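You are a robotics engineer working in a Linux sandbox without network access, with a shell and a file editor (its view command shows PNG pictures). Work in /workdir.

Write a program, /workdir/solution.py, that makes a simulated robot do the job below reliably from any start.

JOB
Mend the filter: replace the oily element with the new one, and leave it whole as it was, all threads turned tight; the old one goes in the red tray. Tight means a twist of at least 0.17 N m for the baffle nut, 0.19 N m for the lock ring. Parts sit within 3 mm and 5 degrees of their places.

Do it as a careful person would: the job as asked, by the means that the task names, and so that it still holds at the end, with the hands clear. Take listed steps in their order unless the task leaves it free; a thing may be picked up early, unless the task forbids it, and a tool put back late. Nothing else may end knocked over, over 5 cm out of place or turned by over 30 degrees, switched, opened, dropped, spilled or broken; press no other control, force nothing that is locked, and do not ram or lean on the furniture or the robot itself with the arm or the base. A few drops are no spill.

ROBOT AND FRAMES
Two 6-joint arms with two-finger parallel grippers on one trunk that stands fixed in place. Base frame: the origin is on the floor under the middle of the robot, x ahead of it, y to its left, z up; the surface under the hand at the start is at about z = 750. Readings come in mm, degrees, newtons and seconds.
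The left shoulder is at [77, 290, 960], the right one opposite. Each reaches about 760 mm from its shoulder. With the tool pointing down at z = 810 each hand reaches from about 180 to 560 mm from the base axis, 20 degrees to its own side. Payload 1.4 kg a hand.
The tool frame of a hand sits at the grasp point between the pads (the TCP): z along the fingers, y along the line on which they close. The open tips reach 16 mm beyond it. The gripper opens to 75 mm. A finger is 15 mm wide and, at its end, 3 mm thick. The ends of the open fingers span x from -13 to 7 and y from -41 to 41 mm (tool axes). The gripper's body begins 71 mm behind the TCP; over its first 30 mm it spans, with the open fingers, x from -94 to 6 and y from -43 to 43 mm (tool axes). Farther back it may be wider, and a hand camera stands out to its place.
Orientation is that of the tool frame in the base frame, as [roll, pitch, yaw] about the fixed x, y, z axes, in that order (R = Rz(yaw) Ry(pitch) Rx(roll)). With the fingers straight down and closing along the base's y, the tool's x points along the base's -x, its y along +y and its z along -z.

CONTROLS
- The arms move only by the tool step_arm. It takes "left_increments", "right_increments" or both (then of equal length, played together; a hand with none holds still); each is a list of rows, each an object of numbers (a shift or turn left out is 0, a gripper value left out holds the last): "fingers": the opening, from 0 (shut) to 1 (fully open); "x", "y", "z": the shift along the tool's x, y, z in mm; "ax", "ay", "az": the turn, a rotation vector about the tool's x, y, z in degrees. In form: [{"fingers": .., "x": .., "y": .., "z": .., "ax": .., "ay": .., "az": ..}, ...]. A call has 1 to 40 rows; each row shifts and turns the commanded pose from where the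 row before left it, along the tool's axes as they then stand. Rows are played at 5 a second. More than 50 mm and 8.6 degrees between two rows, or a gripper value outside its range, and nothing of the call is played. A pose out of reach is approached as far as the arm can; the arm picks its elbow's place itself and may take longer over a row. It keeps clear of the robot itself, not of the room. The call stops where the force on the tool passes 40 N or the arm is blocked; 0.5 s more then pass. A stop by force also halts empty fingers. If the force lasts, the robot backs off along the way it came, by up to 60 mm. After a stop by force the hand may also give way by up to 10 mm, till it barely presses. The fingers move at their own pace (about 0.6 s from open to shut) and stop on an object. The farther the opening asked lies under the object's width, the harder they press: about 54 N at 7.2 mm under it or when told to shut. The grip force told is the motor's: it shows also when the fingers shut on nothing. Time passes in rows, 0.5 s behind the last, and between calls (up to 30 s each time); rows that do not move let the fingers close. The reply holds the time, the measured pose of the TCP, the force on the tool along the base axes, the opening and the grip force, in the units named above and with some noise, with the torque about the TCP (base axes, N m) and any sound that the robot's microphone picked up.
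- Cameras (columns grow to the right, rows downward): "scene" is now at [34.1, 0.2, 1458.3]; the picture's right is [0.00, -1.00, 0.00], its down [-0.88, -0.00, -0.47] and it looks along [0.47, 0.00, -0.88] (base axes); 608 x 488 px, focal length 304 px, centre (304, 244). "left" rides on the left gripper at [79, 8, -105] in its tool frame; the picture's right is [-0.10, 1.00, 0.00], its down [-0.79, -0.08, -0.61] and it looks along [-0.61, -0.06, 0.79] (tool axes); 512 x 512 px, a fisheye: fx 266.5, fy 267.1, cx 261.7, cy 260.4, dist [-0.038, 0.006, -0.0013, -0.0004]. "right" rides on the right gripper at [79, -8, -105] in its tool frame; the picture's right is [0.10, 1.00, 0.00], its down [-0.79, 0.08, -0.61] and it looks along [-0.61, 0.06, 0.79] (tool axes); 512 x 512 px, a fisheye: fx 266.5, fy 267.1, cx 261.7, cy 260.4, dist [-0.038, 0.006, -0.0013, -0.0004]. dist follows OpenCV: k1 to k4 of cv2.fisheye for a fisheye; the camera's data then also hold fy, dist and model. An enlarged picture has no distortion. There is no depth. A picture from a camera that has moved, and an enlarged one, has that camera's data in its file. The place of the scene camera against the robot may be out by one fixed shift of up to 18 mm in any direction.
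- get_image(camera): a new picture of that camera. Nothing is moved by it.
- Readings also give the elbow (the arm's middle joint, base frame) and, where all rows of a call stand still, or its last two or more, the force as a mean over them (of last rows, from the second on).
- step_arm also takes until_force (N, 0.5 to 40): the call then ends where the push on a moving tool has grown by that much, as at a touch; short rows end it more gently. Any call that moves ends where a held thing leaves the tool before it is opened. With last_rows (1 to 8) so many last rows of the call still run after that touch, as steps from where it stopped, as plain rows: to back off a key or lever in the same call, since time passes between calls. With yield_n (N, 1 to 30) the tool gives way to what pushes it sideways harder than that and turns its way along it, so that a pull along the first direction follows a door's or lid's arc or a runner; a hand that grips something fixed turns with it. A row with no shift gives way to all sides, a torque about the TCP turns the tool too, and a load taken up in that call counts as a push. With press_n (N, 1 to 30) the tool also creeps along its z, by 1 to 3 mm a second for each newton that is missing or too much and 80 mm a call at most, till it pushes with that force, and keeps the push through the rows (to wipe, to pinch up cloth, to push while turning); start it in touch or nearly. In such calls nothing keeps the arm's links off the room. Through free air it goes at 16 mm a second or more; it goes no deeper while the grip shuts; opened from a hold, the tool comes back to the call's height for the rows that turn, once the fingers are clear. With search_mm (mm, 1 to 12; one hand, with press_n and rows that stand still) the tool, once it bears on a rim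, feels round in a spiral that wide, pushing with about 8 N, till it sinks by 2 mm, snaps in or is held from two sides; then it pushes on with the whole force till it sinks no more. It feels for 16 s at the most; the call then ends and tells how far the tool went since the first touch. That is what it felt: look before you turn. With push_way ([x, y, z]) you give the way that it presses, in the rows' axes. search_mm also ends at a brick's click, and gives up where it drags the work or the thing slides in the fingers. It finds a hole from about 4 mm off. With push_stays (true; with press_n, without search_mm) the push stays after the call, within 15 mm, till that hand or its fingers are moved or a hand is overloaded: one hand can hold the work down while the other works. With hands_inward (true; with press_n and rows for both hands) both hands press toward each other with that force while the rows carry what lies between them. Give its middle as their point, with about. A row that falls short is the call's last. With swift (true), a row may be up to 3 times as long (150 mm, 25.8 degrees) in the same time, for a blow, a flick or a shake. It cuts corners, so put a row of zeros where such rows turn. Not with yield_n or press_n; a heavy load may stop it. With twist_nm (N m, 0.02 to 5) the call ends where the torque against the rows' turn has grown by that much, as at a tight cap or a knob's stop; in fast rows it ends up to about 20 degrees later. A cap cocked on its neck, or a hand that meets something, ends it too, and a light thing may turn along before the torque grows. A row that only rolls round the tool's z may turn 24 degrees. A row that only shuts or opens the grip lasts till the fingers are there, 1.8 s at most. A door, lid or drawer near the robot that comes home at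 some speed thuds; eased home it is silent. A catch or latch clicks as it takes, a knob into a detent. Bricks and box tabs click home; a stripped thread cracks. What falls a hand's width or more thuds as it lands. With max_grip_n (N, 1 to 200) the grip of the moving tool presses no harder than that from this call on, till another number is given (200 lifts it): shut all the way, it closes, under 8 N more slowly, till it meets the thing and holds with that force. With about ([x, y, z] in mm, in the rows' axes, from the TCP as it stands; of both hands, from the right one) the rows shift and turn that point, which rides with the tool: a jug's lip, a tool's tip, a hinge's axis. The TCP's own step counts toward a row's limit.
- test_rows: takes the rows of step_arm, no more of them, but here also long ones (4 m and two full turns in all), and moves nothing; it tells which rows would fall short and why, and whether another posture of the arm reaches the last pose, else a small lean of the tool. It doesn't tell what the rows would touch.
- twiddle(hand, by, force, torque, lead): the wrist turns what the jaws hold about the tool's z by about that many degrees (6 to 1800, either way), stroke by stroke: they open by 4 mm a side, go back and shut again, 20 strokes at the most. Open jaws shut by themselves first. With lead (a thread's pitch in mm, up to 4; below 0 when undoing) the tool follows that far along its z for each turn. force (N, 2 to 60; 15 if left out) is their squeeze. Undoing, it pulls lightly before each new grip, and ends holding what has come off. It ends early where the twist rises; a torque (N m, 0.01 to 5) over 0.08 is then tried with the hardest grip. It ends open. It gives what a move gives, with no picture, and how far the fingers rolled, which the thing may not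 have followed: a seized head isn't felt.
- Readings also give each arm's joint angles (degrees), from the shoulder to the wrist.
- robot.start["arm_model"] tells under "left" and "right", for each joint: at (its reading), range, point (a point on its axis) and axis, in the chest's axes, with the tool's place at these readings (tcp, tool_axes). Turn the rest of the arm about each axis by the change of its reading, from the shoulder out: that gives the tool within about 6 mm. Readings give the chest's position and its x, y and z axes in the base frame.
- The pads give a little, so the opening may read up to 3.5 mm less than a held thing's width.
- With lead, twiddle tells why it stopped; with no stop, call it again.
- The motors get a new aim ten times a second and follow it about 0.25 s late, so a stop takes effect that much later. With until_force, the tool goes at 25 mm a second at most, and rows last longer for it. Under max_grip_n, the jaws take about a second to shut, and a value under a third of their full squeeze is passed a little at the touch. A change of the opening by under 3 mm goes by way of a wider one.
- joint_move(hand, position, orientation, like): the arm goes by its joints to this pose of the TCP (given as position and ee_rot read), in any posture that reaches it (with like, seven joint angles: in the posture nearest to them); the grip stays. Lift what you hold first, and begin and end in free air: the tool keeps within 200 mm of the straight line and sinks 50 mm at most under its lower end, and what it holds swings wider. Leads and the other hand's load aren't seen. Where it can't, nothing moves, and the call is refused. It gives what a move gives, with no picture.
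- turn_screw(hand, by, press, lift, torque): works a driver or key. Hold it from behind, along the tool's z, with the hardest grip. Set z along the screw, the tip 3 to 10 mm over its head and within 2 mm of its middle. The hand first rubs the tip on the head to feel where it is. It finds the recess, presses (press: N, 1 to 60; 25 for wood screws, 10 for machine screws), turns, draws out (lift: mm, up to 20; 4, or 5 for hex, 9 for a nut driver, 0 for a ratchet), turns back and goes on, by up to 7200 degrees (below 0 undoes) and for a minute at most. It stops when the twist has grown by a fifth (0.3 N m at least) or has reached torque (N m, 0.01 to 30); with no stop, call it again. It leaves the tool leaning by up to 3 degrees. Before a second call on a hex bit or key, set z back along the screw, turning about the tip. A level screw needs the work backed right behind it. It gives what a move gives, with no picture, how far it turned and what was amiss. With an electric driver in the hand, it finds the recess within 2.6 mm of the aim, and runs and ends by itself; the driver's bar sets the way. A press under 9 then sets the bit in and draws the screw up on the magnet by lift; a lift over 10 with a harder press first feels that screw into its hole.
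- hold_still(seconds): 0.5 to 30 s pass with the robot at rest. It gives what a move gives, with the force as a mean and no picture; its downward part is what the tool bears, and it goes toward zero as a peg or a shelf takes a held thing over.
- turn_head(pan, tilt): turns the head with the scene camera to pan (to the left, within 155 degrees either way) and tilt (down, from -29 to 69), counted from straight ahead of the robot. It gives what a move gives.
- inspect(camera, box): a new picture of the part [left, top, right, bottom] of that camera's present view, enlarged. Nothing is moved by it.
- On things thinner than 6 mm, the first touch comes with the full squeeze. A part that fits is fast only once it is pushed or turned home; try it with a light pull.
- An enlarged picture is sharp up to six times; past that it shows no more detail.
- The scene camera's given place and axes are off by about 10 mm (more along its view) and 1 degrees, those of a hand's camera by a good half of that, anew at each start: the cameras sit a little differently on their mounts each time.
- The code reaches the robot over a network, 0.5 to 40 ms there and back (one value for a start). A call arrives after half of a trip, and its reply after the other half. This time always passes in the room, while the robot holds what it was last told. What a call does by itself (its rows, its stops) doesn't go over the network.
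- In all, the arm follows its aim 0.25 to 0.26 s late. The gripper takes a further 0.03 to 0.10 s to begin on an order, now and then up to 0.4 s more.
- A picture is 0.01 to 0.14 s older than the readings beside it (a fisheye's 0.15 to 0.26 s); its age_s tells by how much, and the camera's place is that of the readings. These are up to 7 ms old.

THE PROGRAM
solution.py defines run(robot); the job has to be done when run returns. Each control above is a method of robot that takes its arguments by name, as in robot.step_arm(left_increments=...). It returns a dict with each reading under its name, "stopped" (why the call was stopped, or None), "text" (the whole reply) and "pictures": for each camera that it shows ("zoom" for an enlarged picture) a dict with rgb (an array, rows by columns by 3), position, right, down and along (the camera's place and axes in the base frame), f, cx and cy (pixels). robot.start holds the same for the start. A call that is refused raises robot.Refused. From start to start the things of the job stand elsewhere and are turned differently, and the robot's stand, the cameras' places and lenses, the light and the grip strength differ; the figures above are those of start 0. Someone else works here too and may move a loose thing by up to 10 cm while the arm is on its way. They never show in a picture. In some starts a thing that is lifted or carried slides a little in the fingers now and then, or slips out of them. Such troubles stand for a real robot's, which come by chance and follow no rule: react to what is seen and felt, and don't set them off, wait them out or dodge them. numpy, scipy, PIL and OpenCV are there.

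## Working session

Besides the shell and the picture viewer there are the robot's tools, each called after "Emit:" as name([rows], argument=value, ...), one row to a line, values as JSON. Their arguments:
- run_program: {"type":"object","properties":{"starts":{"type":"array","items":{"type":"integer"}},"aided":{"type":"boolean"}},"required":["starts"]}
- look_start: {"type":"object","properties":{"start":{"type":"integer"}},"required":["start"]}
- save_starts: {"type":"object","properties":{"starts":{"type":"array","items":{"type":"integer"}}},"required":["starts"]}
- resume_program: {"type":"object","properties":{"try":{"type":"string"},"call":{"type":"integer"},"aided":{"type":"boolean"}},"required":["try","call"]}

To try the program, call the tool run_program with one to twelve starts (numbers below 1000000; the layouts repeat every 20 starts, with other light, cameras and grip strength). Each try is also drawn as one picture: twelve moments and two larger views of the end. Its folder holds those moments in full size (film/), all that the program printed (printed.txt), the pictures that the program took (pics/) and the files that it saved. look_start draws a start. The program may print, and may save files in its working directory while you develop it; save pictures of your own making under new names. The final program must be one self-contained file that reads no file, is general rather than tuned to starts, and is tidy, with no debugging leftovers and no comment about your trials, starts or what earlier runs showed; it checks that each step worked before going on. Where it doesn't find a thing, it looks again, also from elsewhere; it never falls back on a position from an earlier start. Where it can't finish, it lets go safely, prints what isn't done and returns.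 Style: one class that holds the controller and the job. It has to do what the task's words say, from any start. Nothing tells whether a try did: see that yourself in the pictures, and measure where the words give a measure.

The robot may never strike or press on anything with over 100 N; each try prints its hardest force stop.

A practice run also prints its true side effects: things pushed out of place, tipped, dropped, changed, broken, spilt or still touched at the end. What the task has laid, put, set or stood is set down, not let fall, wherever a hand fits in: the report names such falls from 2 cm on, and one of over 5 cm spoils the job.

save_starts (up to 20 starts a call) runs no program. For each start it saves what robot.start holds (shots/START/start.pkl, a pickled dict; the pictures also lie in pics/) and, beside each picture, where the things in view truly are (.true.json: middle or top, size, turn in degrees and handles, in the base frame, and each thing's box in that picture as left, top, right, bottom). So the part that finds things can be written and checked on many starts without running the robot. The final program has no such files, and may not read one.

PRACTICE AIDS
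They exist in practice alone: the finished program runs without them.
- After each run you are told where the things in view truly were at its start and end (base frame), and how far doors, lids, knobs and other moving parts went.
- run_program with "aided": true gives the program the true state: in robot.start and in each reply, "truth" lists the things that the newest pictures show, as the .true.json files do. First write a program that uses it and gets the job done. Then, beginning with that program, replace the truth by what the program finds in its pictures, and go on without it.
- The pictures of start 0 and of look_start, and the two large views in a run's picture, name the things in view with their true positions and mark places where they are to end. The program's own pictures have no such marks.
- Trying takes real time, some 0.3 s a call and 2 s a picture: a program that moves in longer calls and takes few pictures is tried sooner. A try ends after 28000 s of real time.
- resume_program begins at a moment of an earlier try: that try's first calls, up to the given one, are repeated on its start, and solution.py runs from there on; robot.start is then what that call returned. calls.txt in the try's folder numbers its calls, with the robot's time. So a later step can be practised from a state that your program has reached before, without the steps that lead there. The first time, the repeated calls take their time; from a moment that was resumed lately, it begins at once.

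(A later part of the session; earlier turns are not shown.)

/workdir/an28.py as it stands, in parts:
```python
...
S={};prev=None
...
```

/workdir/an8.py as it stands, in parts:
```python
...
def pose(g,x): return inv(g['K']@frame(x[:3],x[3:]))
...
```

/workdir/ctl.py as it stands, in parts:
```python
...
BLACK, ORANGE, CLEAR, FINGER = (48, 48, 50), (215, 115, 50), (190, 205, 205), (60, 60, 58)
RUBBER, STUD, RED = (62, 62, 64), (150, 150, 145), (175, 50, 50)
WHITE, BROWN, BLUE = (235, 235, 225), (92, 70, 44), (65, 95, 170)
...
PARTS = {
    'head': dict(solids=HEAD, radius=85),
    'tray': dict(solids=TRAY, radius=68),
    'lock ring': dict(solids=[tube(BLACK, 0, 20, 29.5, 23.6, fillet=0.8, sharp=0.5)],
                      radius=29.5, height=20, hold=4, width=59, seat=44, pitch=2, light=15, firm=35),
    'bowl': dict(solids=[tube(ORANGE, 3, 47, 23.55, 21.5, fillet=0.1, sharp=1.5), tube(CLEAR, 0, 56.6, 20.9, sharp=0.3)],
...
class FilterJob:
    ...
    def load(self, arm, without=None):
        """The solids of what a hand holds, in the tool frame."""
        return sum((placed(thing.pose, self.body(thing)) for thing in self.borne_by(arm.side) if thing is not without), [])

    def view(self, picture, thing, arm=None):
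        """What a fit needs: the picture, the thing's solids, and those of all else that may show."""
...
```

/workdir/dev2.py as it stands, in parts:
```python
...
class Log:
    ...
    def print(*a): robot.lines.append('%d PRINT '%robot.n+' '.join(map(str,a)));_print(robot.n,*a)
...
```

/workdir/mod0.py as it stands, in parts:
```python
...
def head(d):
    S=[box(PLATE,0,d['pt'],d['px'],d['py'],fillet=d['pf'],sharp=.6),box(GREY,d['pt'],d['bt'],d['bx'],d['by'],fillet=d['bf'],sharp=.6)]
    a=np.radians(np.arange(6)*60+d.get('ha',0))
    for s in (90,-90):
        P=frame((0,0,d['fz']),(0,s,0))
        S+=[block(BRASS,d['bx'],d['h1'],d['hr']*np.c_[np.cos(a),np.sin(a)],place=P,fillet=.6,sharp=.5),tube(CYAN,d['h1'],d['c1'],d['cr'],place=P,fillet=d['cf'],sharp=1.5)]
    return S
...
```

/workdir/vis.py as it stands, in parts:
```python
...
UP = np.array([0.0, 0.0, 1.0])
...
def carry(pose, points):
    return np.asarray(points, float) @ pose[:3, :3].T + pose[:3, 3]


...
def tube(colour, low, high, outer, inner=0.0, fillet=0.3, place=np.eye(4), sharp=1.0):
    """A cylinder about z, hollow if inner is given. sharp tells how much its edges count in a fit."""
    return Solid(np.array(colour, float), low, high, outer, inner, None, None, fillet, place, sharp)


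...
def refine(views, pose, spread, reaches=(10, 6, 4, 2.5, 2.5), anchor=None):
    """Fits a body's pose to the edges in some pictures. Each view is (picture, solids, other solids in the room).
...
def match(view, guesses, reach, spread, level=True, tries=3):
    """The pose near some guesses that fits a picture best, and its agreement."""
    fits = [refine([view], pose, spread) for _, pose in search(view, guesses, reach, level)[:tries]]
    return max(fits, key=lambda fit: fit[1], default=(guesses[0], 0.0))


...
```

```bash
cd /workdir; cat mk2.py dev2.py summ.py ed.py off2.py; echo ------; cat an26.py an28.py t1.py; ls runs | tail -30; df -h . | tail -1
```

```text
"python3 mk2.py [run_dir call [nsteps]] -> solution.py with dev logging (notes.txt, states.pkl, log.pkl)"
import sys,base64,pickle,zlib
s=''.join(open(f).read() for f in ['vis.py','ctl.py','see.py','job.py','dev2.py'])
if len(sys.argv)>2:
    n=int(sys.argv[2]);w,b=pickle.load(open(sys.argv[1]+'/states.pkl','rb'))[n]
    s+='\nSTATE=(%d,%r,%r,%d)\n'%(n,w,base64.b64encode(b),int(sys.argv[3]) if len(sys.argv)>3 else 99)
compile(s,'solution.py','exec');open('solution.py','w').write(s)


# ---- DEV
import pickle,base64,zlib,time
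np.set_printoptions(precision=2, suppress=True, linewidth=200)
STATE=None
class Log:
    def __init__(s,robot):
        s._r=robot;s.start=robot.start;s.Refused=robot.Refused;s.log=[('start',{},robot.start,'')];s.n=0;s.T={};s.lines=[];s.states={}
    def __getattr__(s,n):
        f=getattr(s._r,n)
        def g(**k):
            r=f(**k);s.n+=1
            q=dict(r);q['pictures']={c:dict(p,rgb=cv2.imencode('.png',p['rgb'])[1]) for c,p in r.get('pictures',{}).items()}
            if q['pictures']: s.T={t['name']:t for t in r.get('truth',[])}
            x=extra(r)
            if x and n not in('inspect','get_image'): s.lines.append('%d %s says: %s'%(s.n,n,x[:300]))
            s.log.append((n,k,q,''));return r
        return g
def extra(r):
    return ' | '.join(l for l in r['text'].split('\n') if l and not l.startswith(('left_','right_','chest','head pan','clock')) and 'allow a turn' not in l and 'in reach' not in l and 'would fall short' not in l)
def fmt(a):
    if isinstance(a,np.ndarray) and a.shape==(4,4): return '%s%s'%(a[:3,3].round(1),rotvec(a).round(1))
    if isinstance(a,(float,np.floating)): return '%.2f'%a
    return str(a)
def note(J,*a):
    R=J.robot;line='%d %.0fs '%(R.n,J.reading['clock'])+' '.join(fmt(x) for x in a)
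    if a[0] in('level','stands','held','about','spot'):
        t=R.T.get({'bowl':'filter bowl','head':'filter head','tray':'scrap tray'}.get(a[1],a[1]));h=R.T.get('filter head')
        if t:
            line+=' TRUE %s tilt %s'%(t['centre'][:2]+[t['foot_top_z'][0]-759],t['tilt'])
            if h: line+=' rel %s'%(np.array(t['centre'][:2])-h['centre'][:2])
            if a[0]=='held': line+=' est rel %s'%((J.tool(J.arms[J.things[a[1]].on])@J.things[a[1]].pose@a[2])[:3,3]-J.head.pose[:3,3]).round(1)
            elif a[0]!='level' and J.head.pose is not None and a[2] is not None: line+=' est rel %s'%(a[2][:3,3]-J.head.pose[:3,3]).round(1)
    R.lines.append(line)
    if a[0]=='STEP': R.states[R.n]=(a[1],dump(J))
FilterJob.note=note
def dump(J):
    d={k:v for k,v in vars(J).items() if k not in('robot','things') and not (isinstance(v,SimpleNamespace) and hasattr(v,'solids'))}
    d['reading']={k:v for k,v in J.reading.items() if k!='pictures'}
    if d['room'] is not None: d['room']=d['room'].astype(np.float16)
    return zlib.compress(pickle.dumps((d,{n:{k:v for k,v in vars(t).items() if k not in PARTS[n]} for n,t in J.things.items()})))
def undump(b,robot):
    d,T=pickle.loads(zlib.decompress(b));J=FilterJob.__new__(FilterJob);vars(J).update(d);J.robot=robot
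    if J.room is not None: J.room=J.room.astype(np.float32)
    J.things={n:SimpleNamespace(**T[n],**PARTS[n]) for n in PARTS};J.head,J.tray,J.ring,J.bowl,J.nut,J.baffle,J.old,J.new=J.things.values();return J
_print=print
def run(robot):
    global print
    robot=Log(robot)
    def print(*a): robot.lines.append('%d PRINT '%robot.n+' '.join(map(str,a)));_print(robot.n,*a)
    try:
        if STATE:
            J=undump(base64.b64decode(STATE[2]),robot);robot.n=STATE[0]
            S=J.steps();i=[w for w,_ in S].index(STATE[1]);FilterJob.steps=lambda self:S[i:i+STATE[3]]
        else: J=FilterJob(robot)
        J.run()
    except Exception as e:
        import traceback;print('EXC',repr(e),[(f.name,f.lineno) for f in traceback.extract_tb(e.__traceback__)][-6:])
    finally:
        pickle.dump(robot.log,open('log.pkl','wb'));pickle.dump(robot.states,open('states.pkl','wb'));open('notes.txt','w').write('\n'.join(robot.lines)+'\n')
import sys,glob,re
for d in sorted(glob.glob('runs/%s_*'%sys.argv[1])):
    try: L=open(d+'/notes.txt').read().split('\n')
    except OSError: print(d,'no notes');continue
    q={}
    for l in L:
        m=re.match(r'\d+ \d+s (spot|mount|sight|filter|level|stands|held|about) .*?\] (\d\.\d\d)',l)
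        if m: q.setdefault(m[1],[]).append(float(m[2]))
    held=[[float(x) for x in re.findall(r'-?[\d.]+',l.split('[',1)[1].split(' TRUE')[0])][:6] for l in L if 's held ' in l]
    print(d,' '.join('%s %.2f'%(k,min(v)) for k,v in q.items()),'| held dev %.1f mm %.1f deg'%(max([max(map(abs,h[:3])) for h in held]+[0]),max([max(map(abs,h[3:5])) for h in held]+[0])),'| lowers',sum(' lower ' in l for l in L))
    for l in L:
        if ' says: ' in l or ' missed ' in l: print('   ',l[:200])
def sub(f,a,b,n=1):
    s=open(f).read();assert s.count(a)>=1,(f,a);assert n==0 or s.count(a)==n,(f,a,s.count(a));open(f,'w').write(s.replace(a,b))
exec(''.join(open('/workdir/'+f).read() for f in ['vis.py','ctl.py','see.py','job.py','dev2.py']))
import sys,glob
from PIL import Image
from lib0 import load,truth
def overlay(view,pose,k=1):
    p,solids,others=view
    M=marks_in(p,pose,solids,others,5);off,cl=find_edges(p,M,2.5);im=cv2.resize(p['rgb'],None,fx=k,fy=k,interpolation=cv2.INTER_CUBIC)
    for u,e,c in zip(M.pixels,off,cl):
        cv2.circle(im,(int((u[0]*k+(k-1)/2)*16),int((u[1]*k+(k-1)/2)*16)),14,(0,255,0) if abs(e)<1.2 and c>.3 else (255,0,0),-1,shift=4)
    return im
def sheet(ims,name,cols=3):
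    h=max(m.shape[0] for m in ims);w=max(m.shape[1] for m in ims);M=np.zeros((h*((len(ims)+cols-1)//cols),w*min(cols,len(ims)),3),np.uint8)
    for i,m in enumerate(ims): M[h*(i//cols):,w*(i%cols):][:m.shape[0],:m.shape[1]]=m
    Image.fromarray(M).save(name)
class Stop(Exception): pass
class Fake:
    "replays a log; raises Stop where the calls differ"
    class Refused(Exception): pass
    def __init__(s,L): s.L=L;s.start=L[0][2];s.n=0;s.T={};s.lines=[];s.states={};s.first=0
    def __getattr__(s,n):
        def g(**k):
            i=s.n-s.first+1
            if i>=len(s.L) or s.L[i][0]!=n or s.n>=s.last: raise Stop(s.n,n)
            s.n+=1;r=s.L[i][2]
            if r['pictures']: s.T={t['name']:t for t in r.get('truth',[])}
            return r
        return g
def replay(run,start=0,last=10**6,first=0):
    "returns job, list of (call, note args, view, fitted pose)"
    R=Fake(load(run));R.last=last;R.first=first;out=[];cur={}
    global refine
    if not hasattr(refine,'raw'):
        raw=refine
        def refine(views,pose,*a,**k):
            r=raw(views,pose,*a,**k);refine.fits.append((views[0],*r));return r
        refine.raw=raw
    refine.fits=[]
    def nt(J,*a):
        note(J,*a)
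        if refine.fits and isinstance(a[-1],float):
            f=[x for x in refine.fits if x[2]==a[-1]]
            if f: out.append(SimpleNamespace(n=R.n,kind=a[0],name=a[1],view=f[-1][0],pose=f[-1][1],q=a[-1],T=R.T,line=R.lines[-1],head=J.head.pose))
        refine.fits=[]
    FilterJob.note=nt
    if start:
        w,b=pickle.load(open(run+'/states.pkl','rb'))[start];J=undump(b,R);R.n=start;S=J.steps();S=S[[x for x,_ in S].index(w):]
    else: J=FilterJob(R);S=J.steps()
    try:
        for w,f in S: f()
    except (Stop,RuntimeError) as e: print('replay ended',repr(e))
    return J,out
------
exec(open('off2.py').read())
import pickle
TN={'bowl':'filter bowl'}
def views(pat='runs/028*'):
    for d in sorted(glob.glob(pat)):
        for n,kind,name,(p,so,ot),pose,q,T,head in pickle.load(open(d+'/views.pkl','rb'))[1]:
            p['rgb']=cv2.imdecode(p['rgb'],1)
            yield SimpleNamespace(d=d,n=n,kind=kind,name=name,view=(p,[Solid(*t) for t in so],[Solid(*t) for t in ot]),pose=pose,q=q,T=T,head=head)
if __name__=='__main__':
  S={};prev=None
  for x in views():
    if x.kind=='held' and prev is not None and prev.kind=='filter' and prev.n==x.n:
        t=x.T.get(TN.get(x.name,x.name));h=x.T.get('filter head')
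        if t and h:
            H=PARTS[x.name]['height'];tr=np.r_[np.array(t['centre'][:2])-h['centre'][:2],np.mean(t['foot_top_z'])-759]
            ax=x.view[0]['pose'][:3,2]*[1,1,0];ax=unit(ax);A=np.array([ax,np.cross(UP,ax),UP])
            mid={'bowl':25,'baffle nut':6}.get(x.name,H/2)
            out=[]
            for p in(x.pose,refine([x.view],x.pose,(4,4,4,6,6,1),(6,4,2.5,2.5))[0]):
                e=carry(p,mid*UP)-x.head[:3,3]-tr
                if x.name=='bowl': e[2]=p[2,3]-t['foot_top_z'][0]
                out+=list(A@e)
            S.setdefault(x.name,[]).append(out)
    prev=x
  for n,v in S.items():
    v=np.array(v);print(n,len(v),'now: mean',v.mean(0)[:3],'sd',v.std(0)[:3],' free: mean',v.mean(0)[3:],'sd',v.std(0)[3:])
__name__='x';exec(open('an26.py').read())
S={};prev=None
for x in views():
    if x.kind in('held','level') and prev is not None and prev.kind=='filter' and prev.n==x.n:
        t=x.T.get(TN.get(x.name,x.name));h=x.T.get('filter head')
        if t and h and x.name in('baffle','baffle nut','new element'):
            x.tr=np.r_[np.array(t['centre'][:2])-h['centre'][:2],np.mean(t['foot_top_z'])-759]
            if x.kind=='level': x.tr[:2]=0
            ax=unit(x.view[0]['pose'][:3,2]*[1,1,0]);x.A=np.array([ax,np.cross(UP,ax),UP]);x.tilt=t['tilt']
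            S.setdefault(x.name,[]).append(x)
    prev=x
def ev(name,solids):
    mid={'baffle nut':6}.get(name,PARTS[name]['height']/2);o=''
    for kind in('held','level'):
        E=[]
        for x in [x for x in S[name] if x.kind==kind][::2 if name!='baffle' and kind=='held' else 1]:
            v=(x.view[0],solids,x.view[2]);p,q=refine([v],x.pose,(8,8,8,8,8,1),(6,4,2.5,2.5))
            E.append(np.r_[x.A@(carry(p,mid*UP)-x.head[:3,3]-x.tr),np.degrees(x.A[0]@p[:3,2]),q])
        E=np.array(E);o+=' %s m%s s%s'%(kind,E.mean(0)[[0,2,3,4]],E.std(0)[[0,2,3]])
    return o
exec(open(sys.argv[1]).read())
for r,f,ri,lo,hi in ((12.3,.3,3.9,3.8,11.7),(12.3,.8,3.9,3.8,11.7),(12.1,.6,3.6,3.8,11.9),(12.2,1,3.5,3.8,12),(12,.5,3.6,4,12),(12.1,.8,3.5,4,12)):
    print('nut',r,f,ri,lo,hi,ev('baffle nut',[tube(BLACK,0,lo,7),tube(RUBBER,lo,hi,r,ri,fillet=f)]))
for r,f,ri in ((17,.3,3.75),(17,.8,3.6),(17,1.1,3.5),(16.85,.7,3.6),(16.9,1,3.5)):
    print('baffle',r,f,ri,ev('baffle',[tube(BLUE,0,8,r,ri,fillet=f)]))
for r,f,ri in ((13.9,.3,9.4),(14,.8,9.2),(14,1,9),(13.9,.6,9.2)):
    print('el',r,f,ri,ev('new element',[tube(WHITE,0,26,r,ri,fillet=f)]))
016_start0
017_start0
018_start0
019_start0
020_start0
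021_start0
022_start0
023_start0
024_start0
025_start11
025_start13
025_start15
025_start19
025_start2
025_start9
026_start2
027_start22
027_start31
028_start23
028_start24
028_start25
028_start26
028_start28
028_start29
028_start31
028_start33
028_start34
028_start37
028_start47
028_start50
/dev/vda        252G  3.4G   78G   5% /
```

View /workdir/start0/pics/000_scene.png

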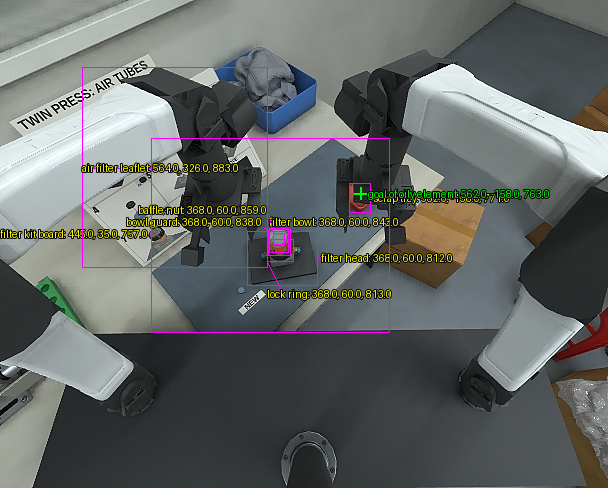

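```bash
cd /workdir; cat > t2.py <<'E'
def ev2(name,solids,zs=0.3):
    mid={'baffle nut':6}.get(name,PARTS[name]['height']/2);o=''
    for kind in('held','level'):
        E=[]
        for x in [x for x in S[name] if x.kind==kind][::2 if name!='baffle' and kind=='held' else 1]:
            v=(x.view[0],solids,x.view[2])
            g=x.pose.copy()
            if kind=='level': g[:2,3]=x.head[:2,3];g[:3,:3]=x.head[:3,:3]
            p,q=refine([v],g,(2,2,zs,6,6,1) if kind=='held' else (0.1,0.1,3,1,1,1),(6,4,2.5,2.5))
            E.append(np.r_[x.A@(carry(p,mid*UP)-x.head[:3,3]-x.tr),np.degrees(x.A[0]@p[:3,2]),q])
        E=np.array(E);o+=' %s m%s s%s'%(kind,E.mean(0)[[0,1,2,3,4]],E.std(0)[[0,1,2,3]])
    return o
for r,f,ri,lo,hi in ((12.3,.3,3.9,3.8,11.7),(12.1,.6,3.6,3.8,11.9),(12.0,.8,3.5,3.8,12),(12.0,1,3.5,4,12)):
    print('nut',r,f,ri,lo,hi,ev2('baffle nut',[tube(BLACK,0,lo,7),tube(RUBBER,lo,hi,r,ri,fillet=f)],2))
for r,f,ri in ((17,.3,3.75),(17,1.1,3.5),(16.9,1,3.5)):
    print('baffle',r,f,ri,ev2('baffle',[tube(BLUE,0,8,r,ri,fillet=f)],2))
E
time python3 an28.py t2.py
```

```text
nut 12.3 0.3 3.9 3.8 11.7  held m[ 2.35  0.   -1.78 -0.36  0.84] s[0.5  0.42 0.41 1.  ] level m[0.06 0.02 0.27 0.44 0.84] s[0.05 0.09 0.23 0.39]
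nut 12.1 0.6 3.6 3.8 11.9  held m[ 1.79  0.06 -1.28 -1.84  0.84] s[0.59 0.43 0.48 0.99] level m[-0.04  0.01  0.36 -0.27  0.82] s[0.03 0.08 0.18 0.28]
nut 12.0 0.8 3.5 3.8 12  held m[ 1.71  0.12 -1.19 -2.74  0.83] s[0.67 0.42 0.54 1.08] level m[-0.07  0.    0.41 -0.53  0.78] s[0.04 0.06 0.16 0.36]
nut 12.0 1 3.5 4 12  held m[ 1.49  0.16 -0.97 -3.43  0.82] s[0.6  0.43 0.45 0.9 ] level m[-0.11 -0.01  0.47 -0.9   0.76] s[0.05 0.05 0.17 0.42]
baffle 17 0.3 3.75  held m[ 1.49  0.08 -1.21  0.08  0.91] s[0.3  0.36 0.38 0.63] level m[ 0.05  0.02 -0.19  0.4   0.93] s[0.02 0.11 0.25 0.21]
baffle 17 1.1 3.5  held m[ 1.03  0.1  -0.58 -0.84  0.92] s[0.25 0.35 0.41 0.61] level m[-0.04  0.03  0.12 -0.55  0.93] s[0.03 0.11 0.28 0.24]
baffle 16.9 1 3.5  held m[ 0.7   0.09 -0.29 -0.93  0.92] s[0.26 0.35 0.42 0.61] level m[-0.08  0.02  0.11 -0.89  0.92] s[0.03 0.11 0.29 0.27]
real	0m25.165s
user	0m24.778s
sys	0m0.456s
```

```bash
cd /workdir; grep -v stroke runs/028_start31/notes.txt | sed -n '/put the baffle nut back/,/tighten the baffle nut/p' | cut -c1-190 | head -60
```

```text
332 641s STEP put the baffle nut back
336 648s stands baffle nut [463.7 154.9 757.8][ 0.1  0.  -0. ] 0.75 TRUE [482.0, 144.0, 0.0] tilt 0 rel [ 110. -110.] est rel [ 108.9 -113.7   -1.2]
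340 663s grip baffle nut [-0.1 -0.2 -1.9][ 0.1  0.  -0. ] 24.10
344 667s held baffle nut [ 1.1 -0.7  0.2][-0.7 -2.2 -0. ] 0.75 TRUE [478.0, 145.0, 35.0] tilt 1 rel [ 106. -109.] est rel [ 107.2 -113.6   34.5]
347 672s filter left [-0.5  0.4  0. ][0. 0. 0.] 0.90
347 672s held baffle nut [-0.1  0.1  0. ][ 0.6 -0.  -0. ] 0.85 TRUE [370.0, 256.0, 132.0] tilt 0 rel [-2.  2.] est rel [  1.4   0.9 129.9]
350 676s filter left [ 0.5  0.4 -0.4][0. 0. 0.] 0.90
350 676s held baffle nut [-0. -0.  0.][ 0.1  0.1 -0. ] 0.84 TRUE [369.0, 256.0, 117.0] tilt 2 rel [-3.  2.] est rel [ -0.6   1.4 115.7]
351 679s lower baffle nut [  1.2  -1.1 104.8][   0.2   -0.3 -146.4] 97.70 [2.6, -0.8, 7.9]
355 687s filter left [-0.3 -0.7  0.7][0.  0.  0.1] 0.90
355 687s held baffle nut [0. 0. 0.][-0.1 -0.1 -0. ] 0.84 TRUE [368.0, 255.0, 113.0] tilt 2 rel [-4.  1.] est rel [ -1.5   0.4 110.9]
356 690s lower baffle nut [  1.4   0.1 104. ][   0.4   -0.3 -146.7] 97.70 [0.4, -0.7, 6.1]
360 698s filter left [ 0.1  0.6 -0.2][0.  0.  0.1] 0.90
360 698s held baffle nut [-0.  0.  0.][-0.2  0.2  0. ] 0.83 TRUE [368.0, 255.0, 113.0] tilt 2 rel [-4.  1.] est rel [ -1.3   0.5 111. ]
361 700s lower baffle nut [  1.3   0.1 104.3][   0.4   -0.1 -146.5] 97.70 [1.1, 0.5, 5.9]
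365 709s filter left [-0.3 -0.2  0.1][0. 0. 0.] 0.89
365 709s held baffle nut [ 0. -0.  0.][ 0.  -0.1  0. ] 0.83 TRUE [368.0, 255.0, 113.0] tilt 2 rel [-4.  1.] est rel [ -1.6   0.8 111.1]
366 711s lower baffle nut [  1.4   0.1 104.1][   0.3   -0.1 -146.5] 97.70 [1.5, -1.3, 7.9]
370 720s filter left [-0.1 -0.2 -0.1][0.  0.  0.2] 0.88
370 720s held baffle nut [-0.  0.  0.][-0. -0.  0.] 0.84 TRUE [369.0, 254.0, 113.0] tilt 2 rel [-3.  0.] est rel [ -0.8  -0.4 111.6]
371 722s lower baffle nut [  0.8   0.8 104.1][   0.2   -0.1 -146.8] 97.70 [0.9, -2.0, 6.8]
375 730s filter left [ 0.1  0.3 -0. ][0. 0. 0.] 0.90
375 730s held baffle nut [-0.  0.  0.][-0.1 -0.1 -0. ] 0.84 TRUE [369.0, 256.0, 113.0] tilt 2 rel [-3.  2.] est rel [ -0.8   0.8 111.9]
376 733s lower baffle nut [  1.   -0.1 104.4][   0.2   -0.1 -146.6] 97.70 [-0.2, -0.2, 6.8]
376 PRINT Trying again: the baffle nut does not go on.
380 737s filter left [-0.4 -1.   0. ][0.  0.  0.1] 0.91
380 737s held baffle nut [ 0. -0.  0.][ 0.3 -0.2 -0. ] 0.85 TRUE [370.0, 254.0, 133.0] tilt 0 rel [-2.  0.] est rel [  0.9  -0.4 131.5]
383 740s filter left [ 0.5  1.2 -0.3][0. 0. 0.] 0.91
383 740s held baffle nut [-0. -0. -0.][-0.2  0.2  0. ] 0.84 TRUE [369.0, 256.0, 116.0] tilt 2 rel [-3.  2.] est rel [ -0.    1.7 114.7]
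384 743s lower baffle nut [  0.5  -0.7 104.8][   0.1   -0.3 -146.5] 97.70 [2.5, 1.8, 7.7]
388 751s filter left [ 0.  -0.6  0.4][0.  0.  0.1] 0.91
388 751s held baffle nut [-0.  0.  0.][-0.2  0.1  0. ] 0.85 TRUE [368.0, 254.0, 113.0] tilt 2 rel [-4.  0.] est rel [ -1.6  -0.3 111.5]
389 753s lower baffle nut [  1.2  -0.7 104.1][   0.6   -0.1 -146.7] 97.70 [0.7, -0.6, 7.6]
393 761s filter left [ 0.  -0.3  0.1][0.  0.  0.2] 0.90
393 761s held baffle nut [-0.  0.  0.][ 0.1 -0.2 -0. ] 0.85 TRUE [368.0, 255.0, 113.0] tilt 2 rel [-4.  1.] est rel [ -1.5   0.7 111.2]
394 764s lower baffle nut [  1.1   0.2 104.1][   0.4   -0.  -146.6] 97.70 [1.4, -1.0, 8.8]
398 772s filter left [-0.1  0.3 -0.3][0.  0.  0.1] 0.90
398 772s held baffle nut [0. 0. 0.][ 0.3 -0.3 -0. ] 0.85 TRUE [369.0, 255.0, 113.0] tilt 2 rel [-3.  1.] est rel [ -0.9   0.2 111.4]
399 774s lower baffle nut [  0.6   0.1 104.4][   0.2   -0.4 -146.7] 97.70 [1.5, -1.3, 5.6]
403 783s filter left [-0.1  0.5  0.2][0. 0. 0.] 0.90
403 783s held baffle nut [-0. -0.  0.][-0.1 -0.  -0. ] 0.84 TRUE [369.0, 256.0, 113.0] tilt 2 rel [-3.  2.] est rel [ -0.9   1.  111.9]
404 785s lower baffle nut [  0.7  -0.4 104.1][   0.1   -0.1 -146.5] 97.70 [2.0, 0.2, 5.8]
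408 794s filter left [-0. -0.  0.][0. 0. 0.] 0.89
408 794s held baffle nut [-0.  0.  0.][-0.2  0.1 -0. ] 0.84 TRUE [368.0, 256.0, 113.0] tilt 2 rel [-4.  2.] est rel [ -1.1   0.9 111.7]
409 796s lower baffle nut [  0.4  -0.3 104.2][   0.1   -0.2 -146.6] 97.70 [1.7, -0.4, 8.2]
409 PRINT Trying again: the baffle nut does not go on.
413 800s filter left [-0.3 -1.  -0.2][0.  0.  0.2] 0.91
413 800s held baffle nut [ 0. -0. -0.][ 0.1 -0.2 -0. ] 0.85 TRUE [370.0, 255.0, 133.0] tilt 1 rel [-2.  1.] est rel [  0.8  -0.2 130.9]
416 803s filter left [ 0.1  1.3 -0.3][ 0.  0. -0.] 0.90
416 803s held baffle nut [ 0. -0. -0.][-0. -0. -0.] 0.85 TRUE [369.0, 256.0, 117.0] tilt 2 rel [-3.  2.] est rel [ -0.6   1.1 115.6]
417 806s lower baffle nut [  0.6  -0.7 104.8][   0.4   -0.2 -146.6] 97.70 [1.4, 1.7, 7.4]
421 815s filter left [-0.  -0.1  0.5][0. 0. 0.] 0.91
421 815s held baffle nut [ 0. -0. -0.][-0.2  0.2  0. ] 0.84 TRUE [369.0, 255.0, 113.0] tilt 2 rel [-3.  1.] est rel [ -0.2   0.7 111.9]
422 817s lower baffle nut [  0.8  -0.5 104.2][   0.3    0.  -146.6] 97.70 [1.7, 0.8, 6.5]
426 826s filter left [ 0.1 -0.4  0.1][0.  0.  0.1] 0.89
426 826s held baffle nut [ 0. -0.  0.][-0.1 -0.1 -0. ] 0.84 TRUE [368.0, 255.0, 113.0] tilt 2 rel [-4.  1.] est rel [ -1.5   0.  111.1]
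427 828s lower baffle nut [  0.9   0.9 104.1][   0.5    0.1 -146.8] 97.70 [0.8, -0.4, 7.4]
431 836s filter left [0.1 0.3 0. ][0. 0. 0.] 0.90
431 836s held baffle nut [-0. -0.  0.][ 0.1 -0.1  0. ] 0.85 TRUE [368.0, 255.0, 113.0] tilt 2 rel [-4.  1.] est rel [ -1.4   0.7 111.1]
432 839s lower baffle nut [  0.9  -0.5 104.2][   0.2   -0.2 -146.6] 97.70 [2.1, -1.4, 6.4]
```

```bash
cd /workdir; cat > t2.py <<'E'
def ev2(name,solids):
    mid={'baffle nut':6}.get(name,PARTS[name]['height']/2);o=''
    for kind in('held','level'):
        E=[]
        for x in [x for x in S[name] if x.kind==kind][::2 if name!='baffle' and kind=='held' else 1]:
            v=(x.view[0],solids,x.view[2])
            g=x.pose.copy()
            if kind=='level': g[:2,3]=x.head[:2,3];g[:3,:3]=x.head[:3,:3]
            p,q=refine([v],g,(8,8,8,8,8,1) if kind=='held' else (0.1,0.1,3,1,1,1),(6,4,2.5,2.5))
            E.append(np.r_[x.A@(carry(p,mid*UP)-x.head[:3,3]-x.tr),np.degrees(x.A[0]@p[:3,2]),q])
        E=np.array(E);o+=' %s m%s s%s'%(kind,E.mean(0)[[0,2,3,4]],E.std(0)[[0,2,3]])
    return o
for r,f,ri,lo,hi in ((12.0,.3,3.8,4,11.8),(11.9,.3,3.8,4,11.9),(11.9,.3,3.6,4.2,12),(11.95,.4,3.7,4,12),(11.85,.3,3.7,4,12)):
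    print('nut',r,f,ri,lo,hi,ev2('baffle nut',[tube(BLACK,0,lo,7),tube(RUBBER,lo,hi,r,ri,fillet=f)]))
for r,f,ri,hi in ((16.75,.3,3.7,7.9),(16.8,.6,3.6,8),(16.75,.5,3.6,8)):
    print('baffle',r,f,ri,ev2('baffle',[tube(BLUE,0,hi,r,ri,fillet=f)]))
for r,f,ri,hi in ((13.9,.3,9.4,26),(13.85,.4,9.3,26)):
    print('el',r,f,ri,ev2('new element',[tube(WHITE,0,hi,r,ri,fillet=f)]))
E
time python3 an28.py t2.py
```

```text
nut 12.0 0.3 3.8 4 11.8  held m[ 1.05 -0.6  -1.61  0.82] s[0.68 0.65 0.9 ] level m[-0.08  0.35 -0.61  0.8 ] s[0.04 0.19 0.35]
nut 11.9 0.3 3.8 4 11.9  held m[ 0.77 -0.38 -1.81  0.81] s[0.77 0.75 0.98] level m[-0.09  0.3  -0.7   0.75] s[0.05 0.16 0.41]
nut 11.9 0.3 3.6 4.2 12  held m[ 0.52 -0.26 -1.74  0.83] s[0.77 0.73 0.91] level m[-0.1   0.18 -0.83  0.76] s[0.05 0.17 0.42]
nut 11.95 0.4 3.7 4 12  held m[ 0.9  -0.55 -1.56  0.81] s[0.76 0.74 1.1 ] level m[-0.08  0.25 -0.61  0.77] s[0.04 0.18 0.35]
nut 11.85 0.3 3.7 4 12  held m[ 0.49 -0.14 -1.37  0.81] s[0.84 0.85 1.35] level m[-0.09  0.25 -0.67  0.74] s[0.05 0.17 0.4 ]
baffle 16.75 0.3 3.7  held m[ 0.12  0.21 -0.03  0.9 ] s[0.31 0.45 0.71] level m[-0.08 -0.03 -0.8   0.92] s[0.03 0.29 0.26]
baffle 16.8 0.6 3.6  held m[ 0.12  0.19 -0.25  0.91] s[0.29 0.45 0.68] level m[-0.09 -0.03 -0.94  0.92] s[0.03 0.29 0.27]
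baffle 16.75 0.5 3.6  held m[-0.08  0.36 -0.18  0.9 ] s[0.31 0.44 0.71] level m[-0.1  -0.06 -1.06  0.91] s[0.03 0.29 0.28]
el 13.9 0.3 9.4  held m[ 0.61 -0.43 -0.39  0.8 ] s[1.37 1.57 1.09] level m[-0.15  0.17 -0.58  0.9 ] s[0.03 0.14 0.16]
el 13.85 0.4 9.3  held m[ 0.19 -0.01 -0.49  0.79] s[1.37 1.57 1.09] level m[-0.19  0.23 -0.69  0.87] s[0.04 0.16 0.18]
real	0m31.747s
user	0m31.700s
sys	0m0.236s
```

```bash
cd /workdir; for d in runs/028* runs/027_start22 runs/025_start1[59]; do echo $d $(grep ' lower ' $d/notes.txt | python3 -c "
import sys,re
o=[]
for l in sys.stdin:
    m=re.match(r'(\d+) \d+s lower (.*?) \[(.*?)\]\[.*?\] (\S+) \[(.*)\]',l);x,y,z=map(float,m[3].split());a=float(m[4])
    if z>a+3.5: o.append('%s:%s(%.1f,%.1f)z%.0f/%.0f f%s'%(m[1],m[2].split()[-1],x,y,z,a,m[5].split(',')[2]))
print(' '.join(o[:5]))"); done
```

```text
runs/028_start23
runs/028_start24 359:nut(-1.0,0.9)z102/98 f 1.8
runs/028_start25 345:element(0.9,0.4)z61/58 f 4.8 394:nut(1.1,1.1)z106/98 f 9.9 399:nut(0.6,0.3)z105/98 f 7.2 516:bowl(1.9,2.2)z94/85 f 9.7
runs/028_start26
runs/028_start28 512:nut(0.3,0.4)z104/98 f 7.6
runs/028_start29
runs/028_start31 351:nut(1.2,-1.1)z105/98 f 7.9 356:nut(1.4,0.1)z104/98 f 6.1 361:nut(1.3,0.1)z104/98 f 5.9 366:nut(1.4,0.1)z104/98 f 7.9 371:nut(0.8,0.8)z104/98 f 6.8
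runs/028_start33 321:nut(0.3,1.4)z105/98 f 7.3
runs/028_start34 357:nut(0.8,-0.2)z105/98 f 7.7
runs/028_start37 324:nut(0.8,0.1)z104/98 f 3.0
runs/028_start47
runs/028_start50 361:nut(0.6,-1.2)z105/98 f 7.7
runs/027_start22 501:bowl(3.6,-0.2)z94/85 f 10.2 506:bowl(2.2,1.1)z95/85 f 8.9
runs/025_start15
runs/025_start19 472:bowl(1.2,2.9)z94/85 f 9.4
```

```bash
cd /workdir; grep -h ' grip ' runs/028*/notes.txt | python3 -c "
import sys,re,numpy as np
S={}
for l in sys.stdin:
    m=re.match(r'(\d+) \d+s grip (.*?) \[(.*?)\]\[.*?\] (\S+)',l);S.setdefault(m[2],[]).append(list(map(float,m[3].split()))+[float(m[4])])
np.set_printoptions(precision=1,suppress=True,linewidth=200)
for k,v in S.items():
    v=np.array(v);print(k,len(v),v.mean(0),v.std(0),'z',np.sort(v[:,2]))
"; grep -v stroke runs/028_start28/notes.txt | sed -n '/take off the baffle nut/,/put the oily/p' | cut -c1-200 | head -50
```

```text
bowl 24 [ 0.9  0.   0.6 40.8] [0.6 0.4 0.7 0.2] z [-1.  -0.3 -0.3 -0.2 -0.2 -0.1 -0.   0.3  0.4  0.4  0.6  0.6  0.6  0.6  0.9  0.9  1.1  1.1  1.3  1.5  1.5  1.7  1.8  1.8]
baffle nut 24 [ 0.5  0.1  0.3 23.9] [0.9 0.5 1.  0.1] z [-1.9 -1.2 -1.  -0.7 -0.3 -0.3 -0.1 -0.1  0.   0.1  0.2  0.2  0.3  0.4  0.4  0.4  0.5  0.7  1.1  1.3  1.4  1.8  1.9  2.3]
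baffle 24 [ 0.8  0.2  0.2 32.5] [0.9 0.4 1.4 0.4] z [-4.6 -0.9 -0.8 -0.7 -0.7 -0.6 -0.4 -0.4 -0.3 -0.1  0.   0.1  0.2  0.2  0.6  0.8  0.9  1.3  1.4  1.7  1.8  1.9  2.   2.6]
oily element 13 [ 0.6  0.1  0.4 26.8] [1.4 0.6 1.1 0.3] z [-1.3 -0.9 -0.3 -0.3 -0.   0.1  0.2  0.5  0.9  0.9  1.2  1.8  2.8]
new element 12 [ 0.9  0.1  0.6 26.8] [0.7 0.7 0.6 0.2] z [-0.5  0.   0.3  0.4  0.4  0.5  0.6  0.6  1.2  1.2  1.3  1.5]
181 472s STEP take off the baffle nut
187 476s filter left [-0.4  0.1 -0.2][0.  0.  0.1] 0.89
187 476s level baffle nut [ -0.   -0.1 100.3][ 1.  -0.6 -0. ] 0.86 TRUE [374.0, 84.0, 100.0] tilt 0 rel [0. 0.]
189 481s grip baffle nut [ 1.6 -0.3  1.9][-0.1  0.3 -0. ] 23.80
193 485s held baffle nut [ 0.8  0.  -0.1][-1.  -1.4 -0. ] 0.81 TRUE [372.0, 85.0, 131.0] tilt 1 rel [-2.  1.] est rel [ -2.    0.8 132.2]
198 490s held baffle nut [ 0.2  0.1 -0.1][ 0.2 -0.2  0. ] 0.81 TRUE [221.0, 81.0, 41.0] tilt 1 rel [-153.   -3.] est rel [-154.4   -2.6   42.1]
200 494s down baffle nut [236.7 109.5 762.4][  0.7   0.1 124.9] [0.0, -0.2, 1.9]
204 498s stands baffle nut [238.2 106.5 757.4][ 0.2  0.2 -0. ] 0.76 TRUE [223.0, 83.0, 0.0] tilt 0 rel [-151.   -1.] est rel [-151.5   -4.    -1.6]
204 498s STEP take off the baffle
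211 506s filter left [ 0.4  0.1 -0.4][0.  0.  0.1] 0.91
211 506s level baffle [-0.  -0.1 86. ][ 0.3 -0.5 -0. ] 0.97 TRUE [374.0, 84.0, 86.0] tilt 0 rel [0. 0.]
215 521s grip baffle [ 2.  -0.1 -4.6][ 0.1  0.9 -0. ] 31.90
219 525s held baffle [-1.4 -0.1 -0. ][-0.6  0.1 -0. ] 0.88 TRUE [372.0, 85.0, 131.0] tilt 1 rel [-2.  1.] est rel [ -0.   -0.2 131.2]
224 530s held baffle [0.2 0.1 0.1][ 0.1 -0.1 -0. ] 0.85 TRUE [273.0, 200.0, 40.0] tilt 1 rel [-101.  116.] est rel [-104.1  114.2   40.4]
226 step_arm says: stopped in row 9 (left hand): the held thing left the tool; the commanded pose is now the measured one
227 PRINT Trying again: the left hand fell short (stopped in row 9 (left hand): the held thing left the tool; the commanded pose is now the measured one).
231 539s stands baffle [281.2 229.  759.1][0.1 0.1 0. ] 0.89 TRUE [268.0, 204.0, 0.0] tilt 0 rel [-106.  120.] est rel [-108.5  118.6    0.1]
231 539s STEP put the oily element in the red tray
```

```bash
cd /workdir; cat > an29.py <<'E'
import pickle,sys,glob,numpy as np
for d in sorted(glob.glob(sys.argv[1])):
    L=pickle.load(open(d+'/log.pkl','rb'));last={};out=[]
    for i,(n,k,r,_) in enumerate(L):
        if not r.get('pictures'): continue
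        for t in r.get('truth',[]):
            c=np.array(t['centre'],float)
            if t['name'] in last and t['name'] in sys.argv[2].split(',') and np.linalg.norm(c-last[t['name']][1])>6:
                out.append('%s %d->%d %s->%s'%(t['name'],last[t['name']][0],i,last[t['name']][1],c))
            last[t['name']]=(i,c)
    print(d,out[:int(sys.argv[3])])
E
python3 an29.py 'runs/028_start25' 'new element' 2; grep -v stroke runs/028_start25/notes.txt | sed -n '/put the oily/,/put the baffle back/p' | cut -c1-200 | head -24; python3 an29.py 'runs/028*' 'scrap tray,air filter leaflet,filter head' 2; python3 summ.py 028 | grep held
```

```text
221 530s STEP put the oily element in the red tray
226 540s filter left [-0.7 -0.5  0.9][-0.  -0.  -0.1] 0.86
226 540s level oily element [-0. -0. 60.][-0.2 -0.3  0. ] 0.85 TRUE [353.0, 146.0, 60.0] tilt 0 rel [0. 0.]
229 550s grip oily element [-0.5  0.4 -0.3][-0.1 -0.  -0.1] 27.10
233 555s held oily element [-0.3 -0.1  0.2][ 0.2 -0.1 -0. ] 0.88 TRUE [351.0, 147.0, 130.0] tilt 0 rel [-2.  1.] est rel [ -1.2   0.8 131.1]
236 560s held oily element [ 0.9  0.6 -0.7][ 0.3 -0.3  0. ] 0.81 TRUE [466.0, 34.0, 46.0] tilt 0 rel [ 113. -112.] est rel [ 113.3 -110.8   46.1]
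238 564s down oily element [455.2  35.7 759.7][  0.6   0.1 145.2] [-1.2, 0.2, 3.8]
242 569s stands oily element [455.9  34.2 759.5][-0.2 -0.3  1.8] 0.88 TRUE [467.0, 34.0, 0.0] tilt 0 rel [ 114. -112.] est rel [ 115.1 -111.1    0.5]
252 582s mount right [ 0.2  0.1 -3.5][-0.6  0.2 -0.5] 0.95
256 606s sight right [25.3 -2.8 14.4][-1.9 -3.5 -0.9] 0.93
256 606s calib [ 0.62  0.62  0.96  1.32  2.36 -0.57] [-4.  -2.5  5.3][-0.1 -0.1  0. ] [0. 0. 0. 0. 0. 0.]
259 610s sight right [1.8 0.6 0.2][-0.  -0.1 -0.1] 0.95
259 610s calib [-0.33  0.87  0.62  1.39  1.98 -1.58] [-7.6 -1.2  5.1][-0.3 -0.3 -0. ] [0.13 0.01 0.   0.06 0.02 0.03]
262 615s sight right [2.8 1.8 0.5][-0.1 -0.2  0.2] 0.92
262 615s calib [-0.01  0.55  0.01  1.76  1.97 -1.18] [ -8.6 -12.6   1.9][-0.8 -0.  -0. ] [1.1  0.83 0.24 0.03 0.07 0.08]
265 621s sight right [ 1.2 -0.4  1.2][-0.1 -0.1 -0.1] 0.90
265 621s calib [ 0.37 -0.38  0.51  2.02  1.91 -0.75] [ -3.1 -17.2  -3. ][-1.  -0.1  0. ] [1.08 0.72 0.32 0.04 0.06 0.07]
270 626s sight right [-2.3  0.3 -0.8][ 0.2  0.2 -0.1] 0.86
270 626s calib [ 0.36 -0.12  0.33  1.56  2.32 -0.87] [-14.9 -18.7   1.5][-1.1  0.5  0. ] [1.06 0.72 0.4  0.09 0.08 0.09]
275 629s sight right [ 0.6  0.8 -0.5][ 0.1 -0.   0.3] 0.91
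275 629s calib [ 0.58 -0.26  0.47  1.65  2.35 -0.6 ] [-10.9 -18.1   0.3][-1.   0.4  0. ] [1.06 0.7  0.36 0.07 0.08 0.14]
280 635s stands oily element [455.1  32.5 759.6][ 0.  -0.3  1.8] 0.89 TRUE [467.0, 34.0, 0.0] tilt 0 rel [ 114. -112.] est rel [ 114.3 -112.8    0.6]
284 650s grip oily element [1.7 0.3 2.8][-0.1  0.3 -0.2] 26.80
288 655s held oily element [-0.9 -0.9  0.3][ 0.  -0.7  0. ] 0.79 TRUE [465.0, 31.0, 47.0] tilt 1 rel [ 112. -115.] est rel [ 111.6 -115.1   47.8]
runs/028_start23 spot 0.75 mount 0.94 sight 0.86 filter 0.75 level 0.71 held 0.69 stands 0.73 | held dev 0.6 mm 3.1 deg | lowers 9
runs/028_start24 spot 0.80 mount 0.94 sight 0.80 filter 0.76 level 0.70 held 0.71 stands 0.66 | held dev 1.3 mm 2.7 deg | lowers 9
runs/028_start25 spot 0.80 mount 0.89 sight 0.83 filter 0.77 level 0.75 held 0.63 stands 0.01 about 0.97 | held dev 1.1 mm 1.5 deg | lowers 10
runs/028_start26 spot 0.75 mount 0.96 sight 0.87 filter 0.78 level 0.78 held 0.69 stands 0.82 | held dev 0.8 mm 1.5 deg | lowers 9
runs/028_start28 spot 0.74 mount 0.94 sight 0.87 filter 0.80 level 0.79 held 0.69 stands 0.70 | held dev 1.9 mm 3.0 deg | lowers 9
    226 step_arm says: stopped in row 9 (left hand): the held thing left the tool; the commanded pose is now the measured one
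runs/028_start29 spot 0.78 mount 0.91 sight 0.87 filter 0.77 level 0.72 held 0.70 stands 0.76 | held dev 1.7 mm 1.3 deg | lowers 9
runs/028_start31 spot 0.72 mount 0.93 sight 0.85 filter 0.80 level 0.77 held 0.60 stands 0.72 | held dev 1.8 mm 2.2 deg | lowers 27
runs/028_start33 spot 0.76 mount 0.94 sight 0.88 filter 0.76 level 0.77 held 0.61 stands 0.73 | held dev 1.2 mm 1.1 deg | lowers 9
runs/028_start34 spot 0.75 mount 0.94 sight 0.81 filter 0.80 level 0.74 held 0.65 stands 0.70 | held dev 1.0 mm 1.2 deg | lowers 9
runs/028_start37 spot 0.74 mount 0.88 sight 0.85 filter 0.77 level 0.69 held 0.59 stands 0.78 | held dev 2.1 mm 4.6 deg | lowers 8
runs/028_start47 spot 0.75 mount 0.95 sight 0.85 filter 0.76 level 0.77 held 0.67 stands 0.71 | held dev 2.5 mm 1.5 deg | lowers 9
runs/028_start50 spot 0.83 mount 0.88 sight 0.85 filter 0.80 level 0.79 held 0.64 stands 0.69 | held dev 0.8 mm 2.0 deg | lowers 8Traceback (most recent call last):
  File "/workdir/an29.py", line 7, in <module>
    c=np.array(t['centre'],float)
               ~^^^^^^^^^^
KeyError: 'centre'
Traceback (most recent call last):
  File "/workdir/an29.py", line 7, in <module>
    c=np.array(t['centre'],float)
               ~^^^^^^^^^^
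KeyError: 'centre'
```

```bash
cd /workdir; sed -i "s/c=np.array(t\['centre'\],float)/if 'centre' not in t: continue\n            c=np.array(t['centre'],float)/" an29.py; python3 an29.py 'runs/028_start25' 'new element' 2;  python3 an29.py 'runs/028*' 'scrap tray,air filter leaflet,filter head' 2;  grep -v stroke runs/028_start25/notes.txt | sed -n '/put in the new/,/put the baffle back/p' | cut -c1-200 | head -8; ls runs/028_start25
```

```text
runs/028_start25 ['new element 300->309 [265. 288. 772.]->[305. 317. 772.]', 'new element 328->334 [305. 317. 772.]->[303. 318. 818.]']
runs/028_start23 []
runs/028_start24 []
runs/028_start25 []
runs/028_start26 []
runs/028_start28 []
runs/028_start29 []
runs/028_start31 []
runs/028_start33 []
runs/028_start34 []
runs/028_start37 []
runs/028_start47 []
runs/028_start50 []
300 672s STEP put in the new element
309 682s stands new element [270.6 309.5 758.9][-0.   0.   2.5] 0.05 TRUE [305.0, 317.0, 0.0] tilt 0 rel [-48. 171.] est rel [-70.2 164.2  -0.1]
309 PRINT Trying again: the new element is not where it was.
312 684s stands new element [283.3 256.5 759.4][-0.   0.   2.5] 0.01 TRUE [305.0, 317.0, 0.0] tilt 0 rel [-48. 171.] est rel [-57.5 111.2   0.4]
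317 687s about new element [290.6 317.5 759.9][ 0. -0.  0.] 0.97 TRUE [305.0, 317.0, 0.0] tilt 0 rel [-48. 171.] est rel [-50.2 172.2   0.9]
328 693s stands new element [291.2 318.1 759.8][-0.  -0.4 -0.6] 0.93 TRUE [305.0, 317.0, 0.0] tilt 0 rel [-48. 171.] est rel [-49.6 172.8   0.8]
330 698s grip new element [ 0.7 -0.5  0.6][0.1 0.4 0. ] 26.60
334 703s held new element [ 0.3 -0.  -0.1][-0.5 -1.5 -0. ] 0.63 TRUE [303.0, 318.0, 46.0] tilt 1 rel [-50. 172.] est rel [-50.7 172.8  46.7]
calls.txt
film
film.png
log.pkl
notes.txt
pics
printed.txt
solution.py
states.pkl
views.pkl
```

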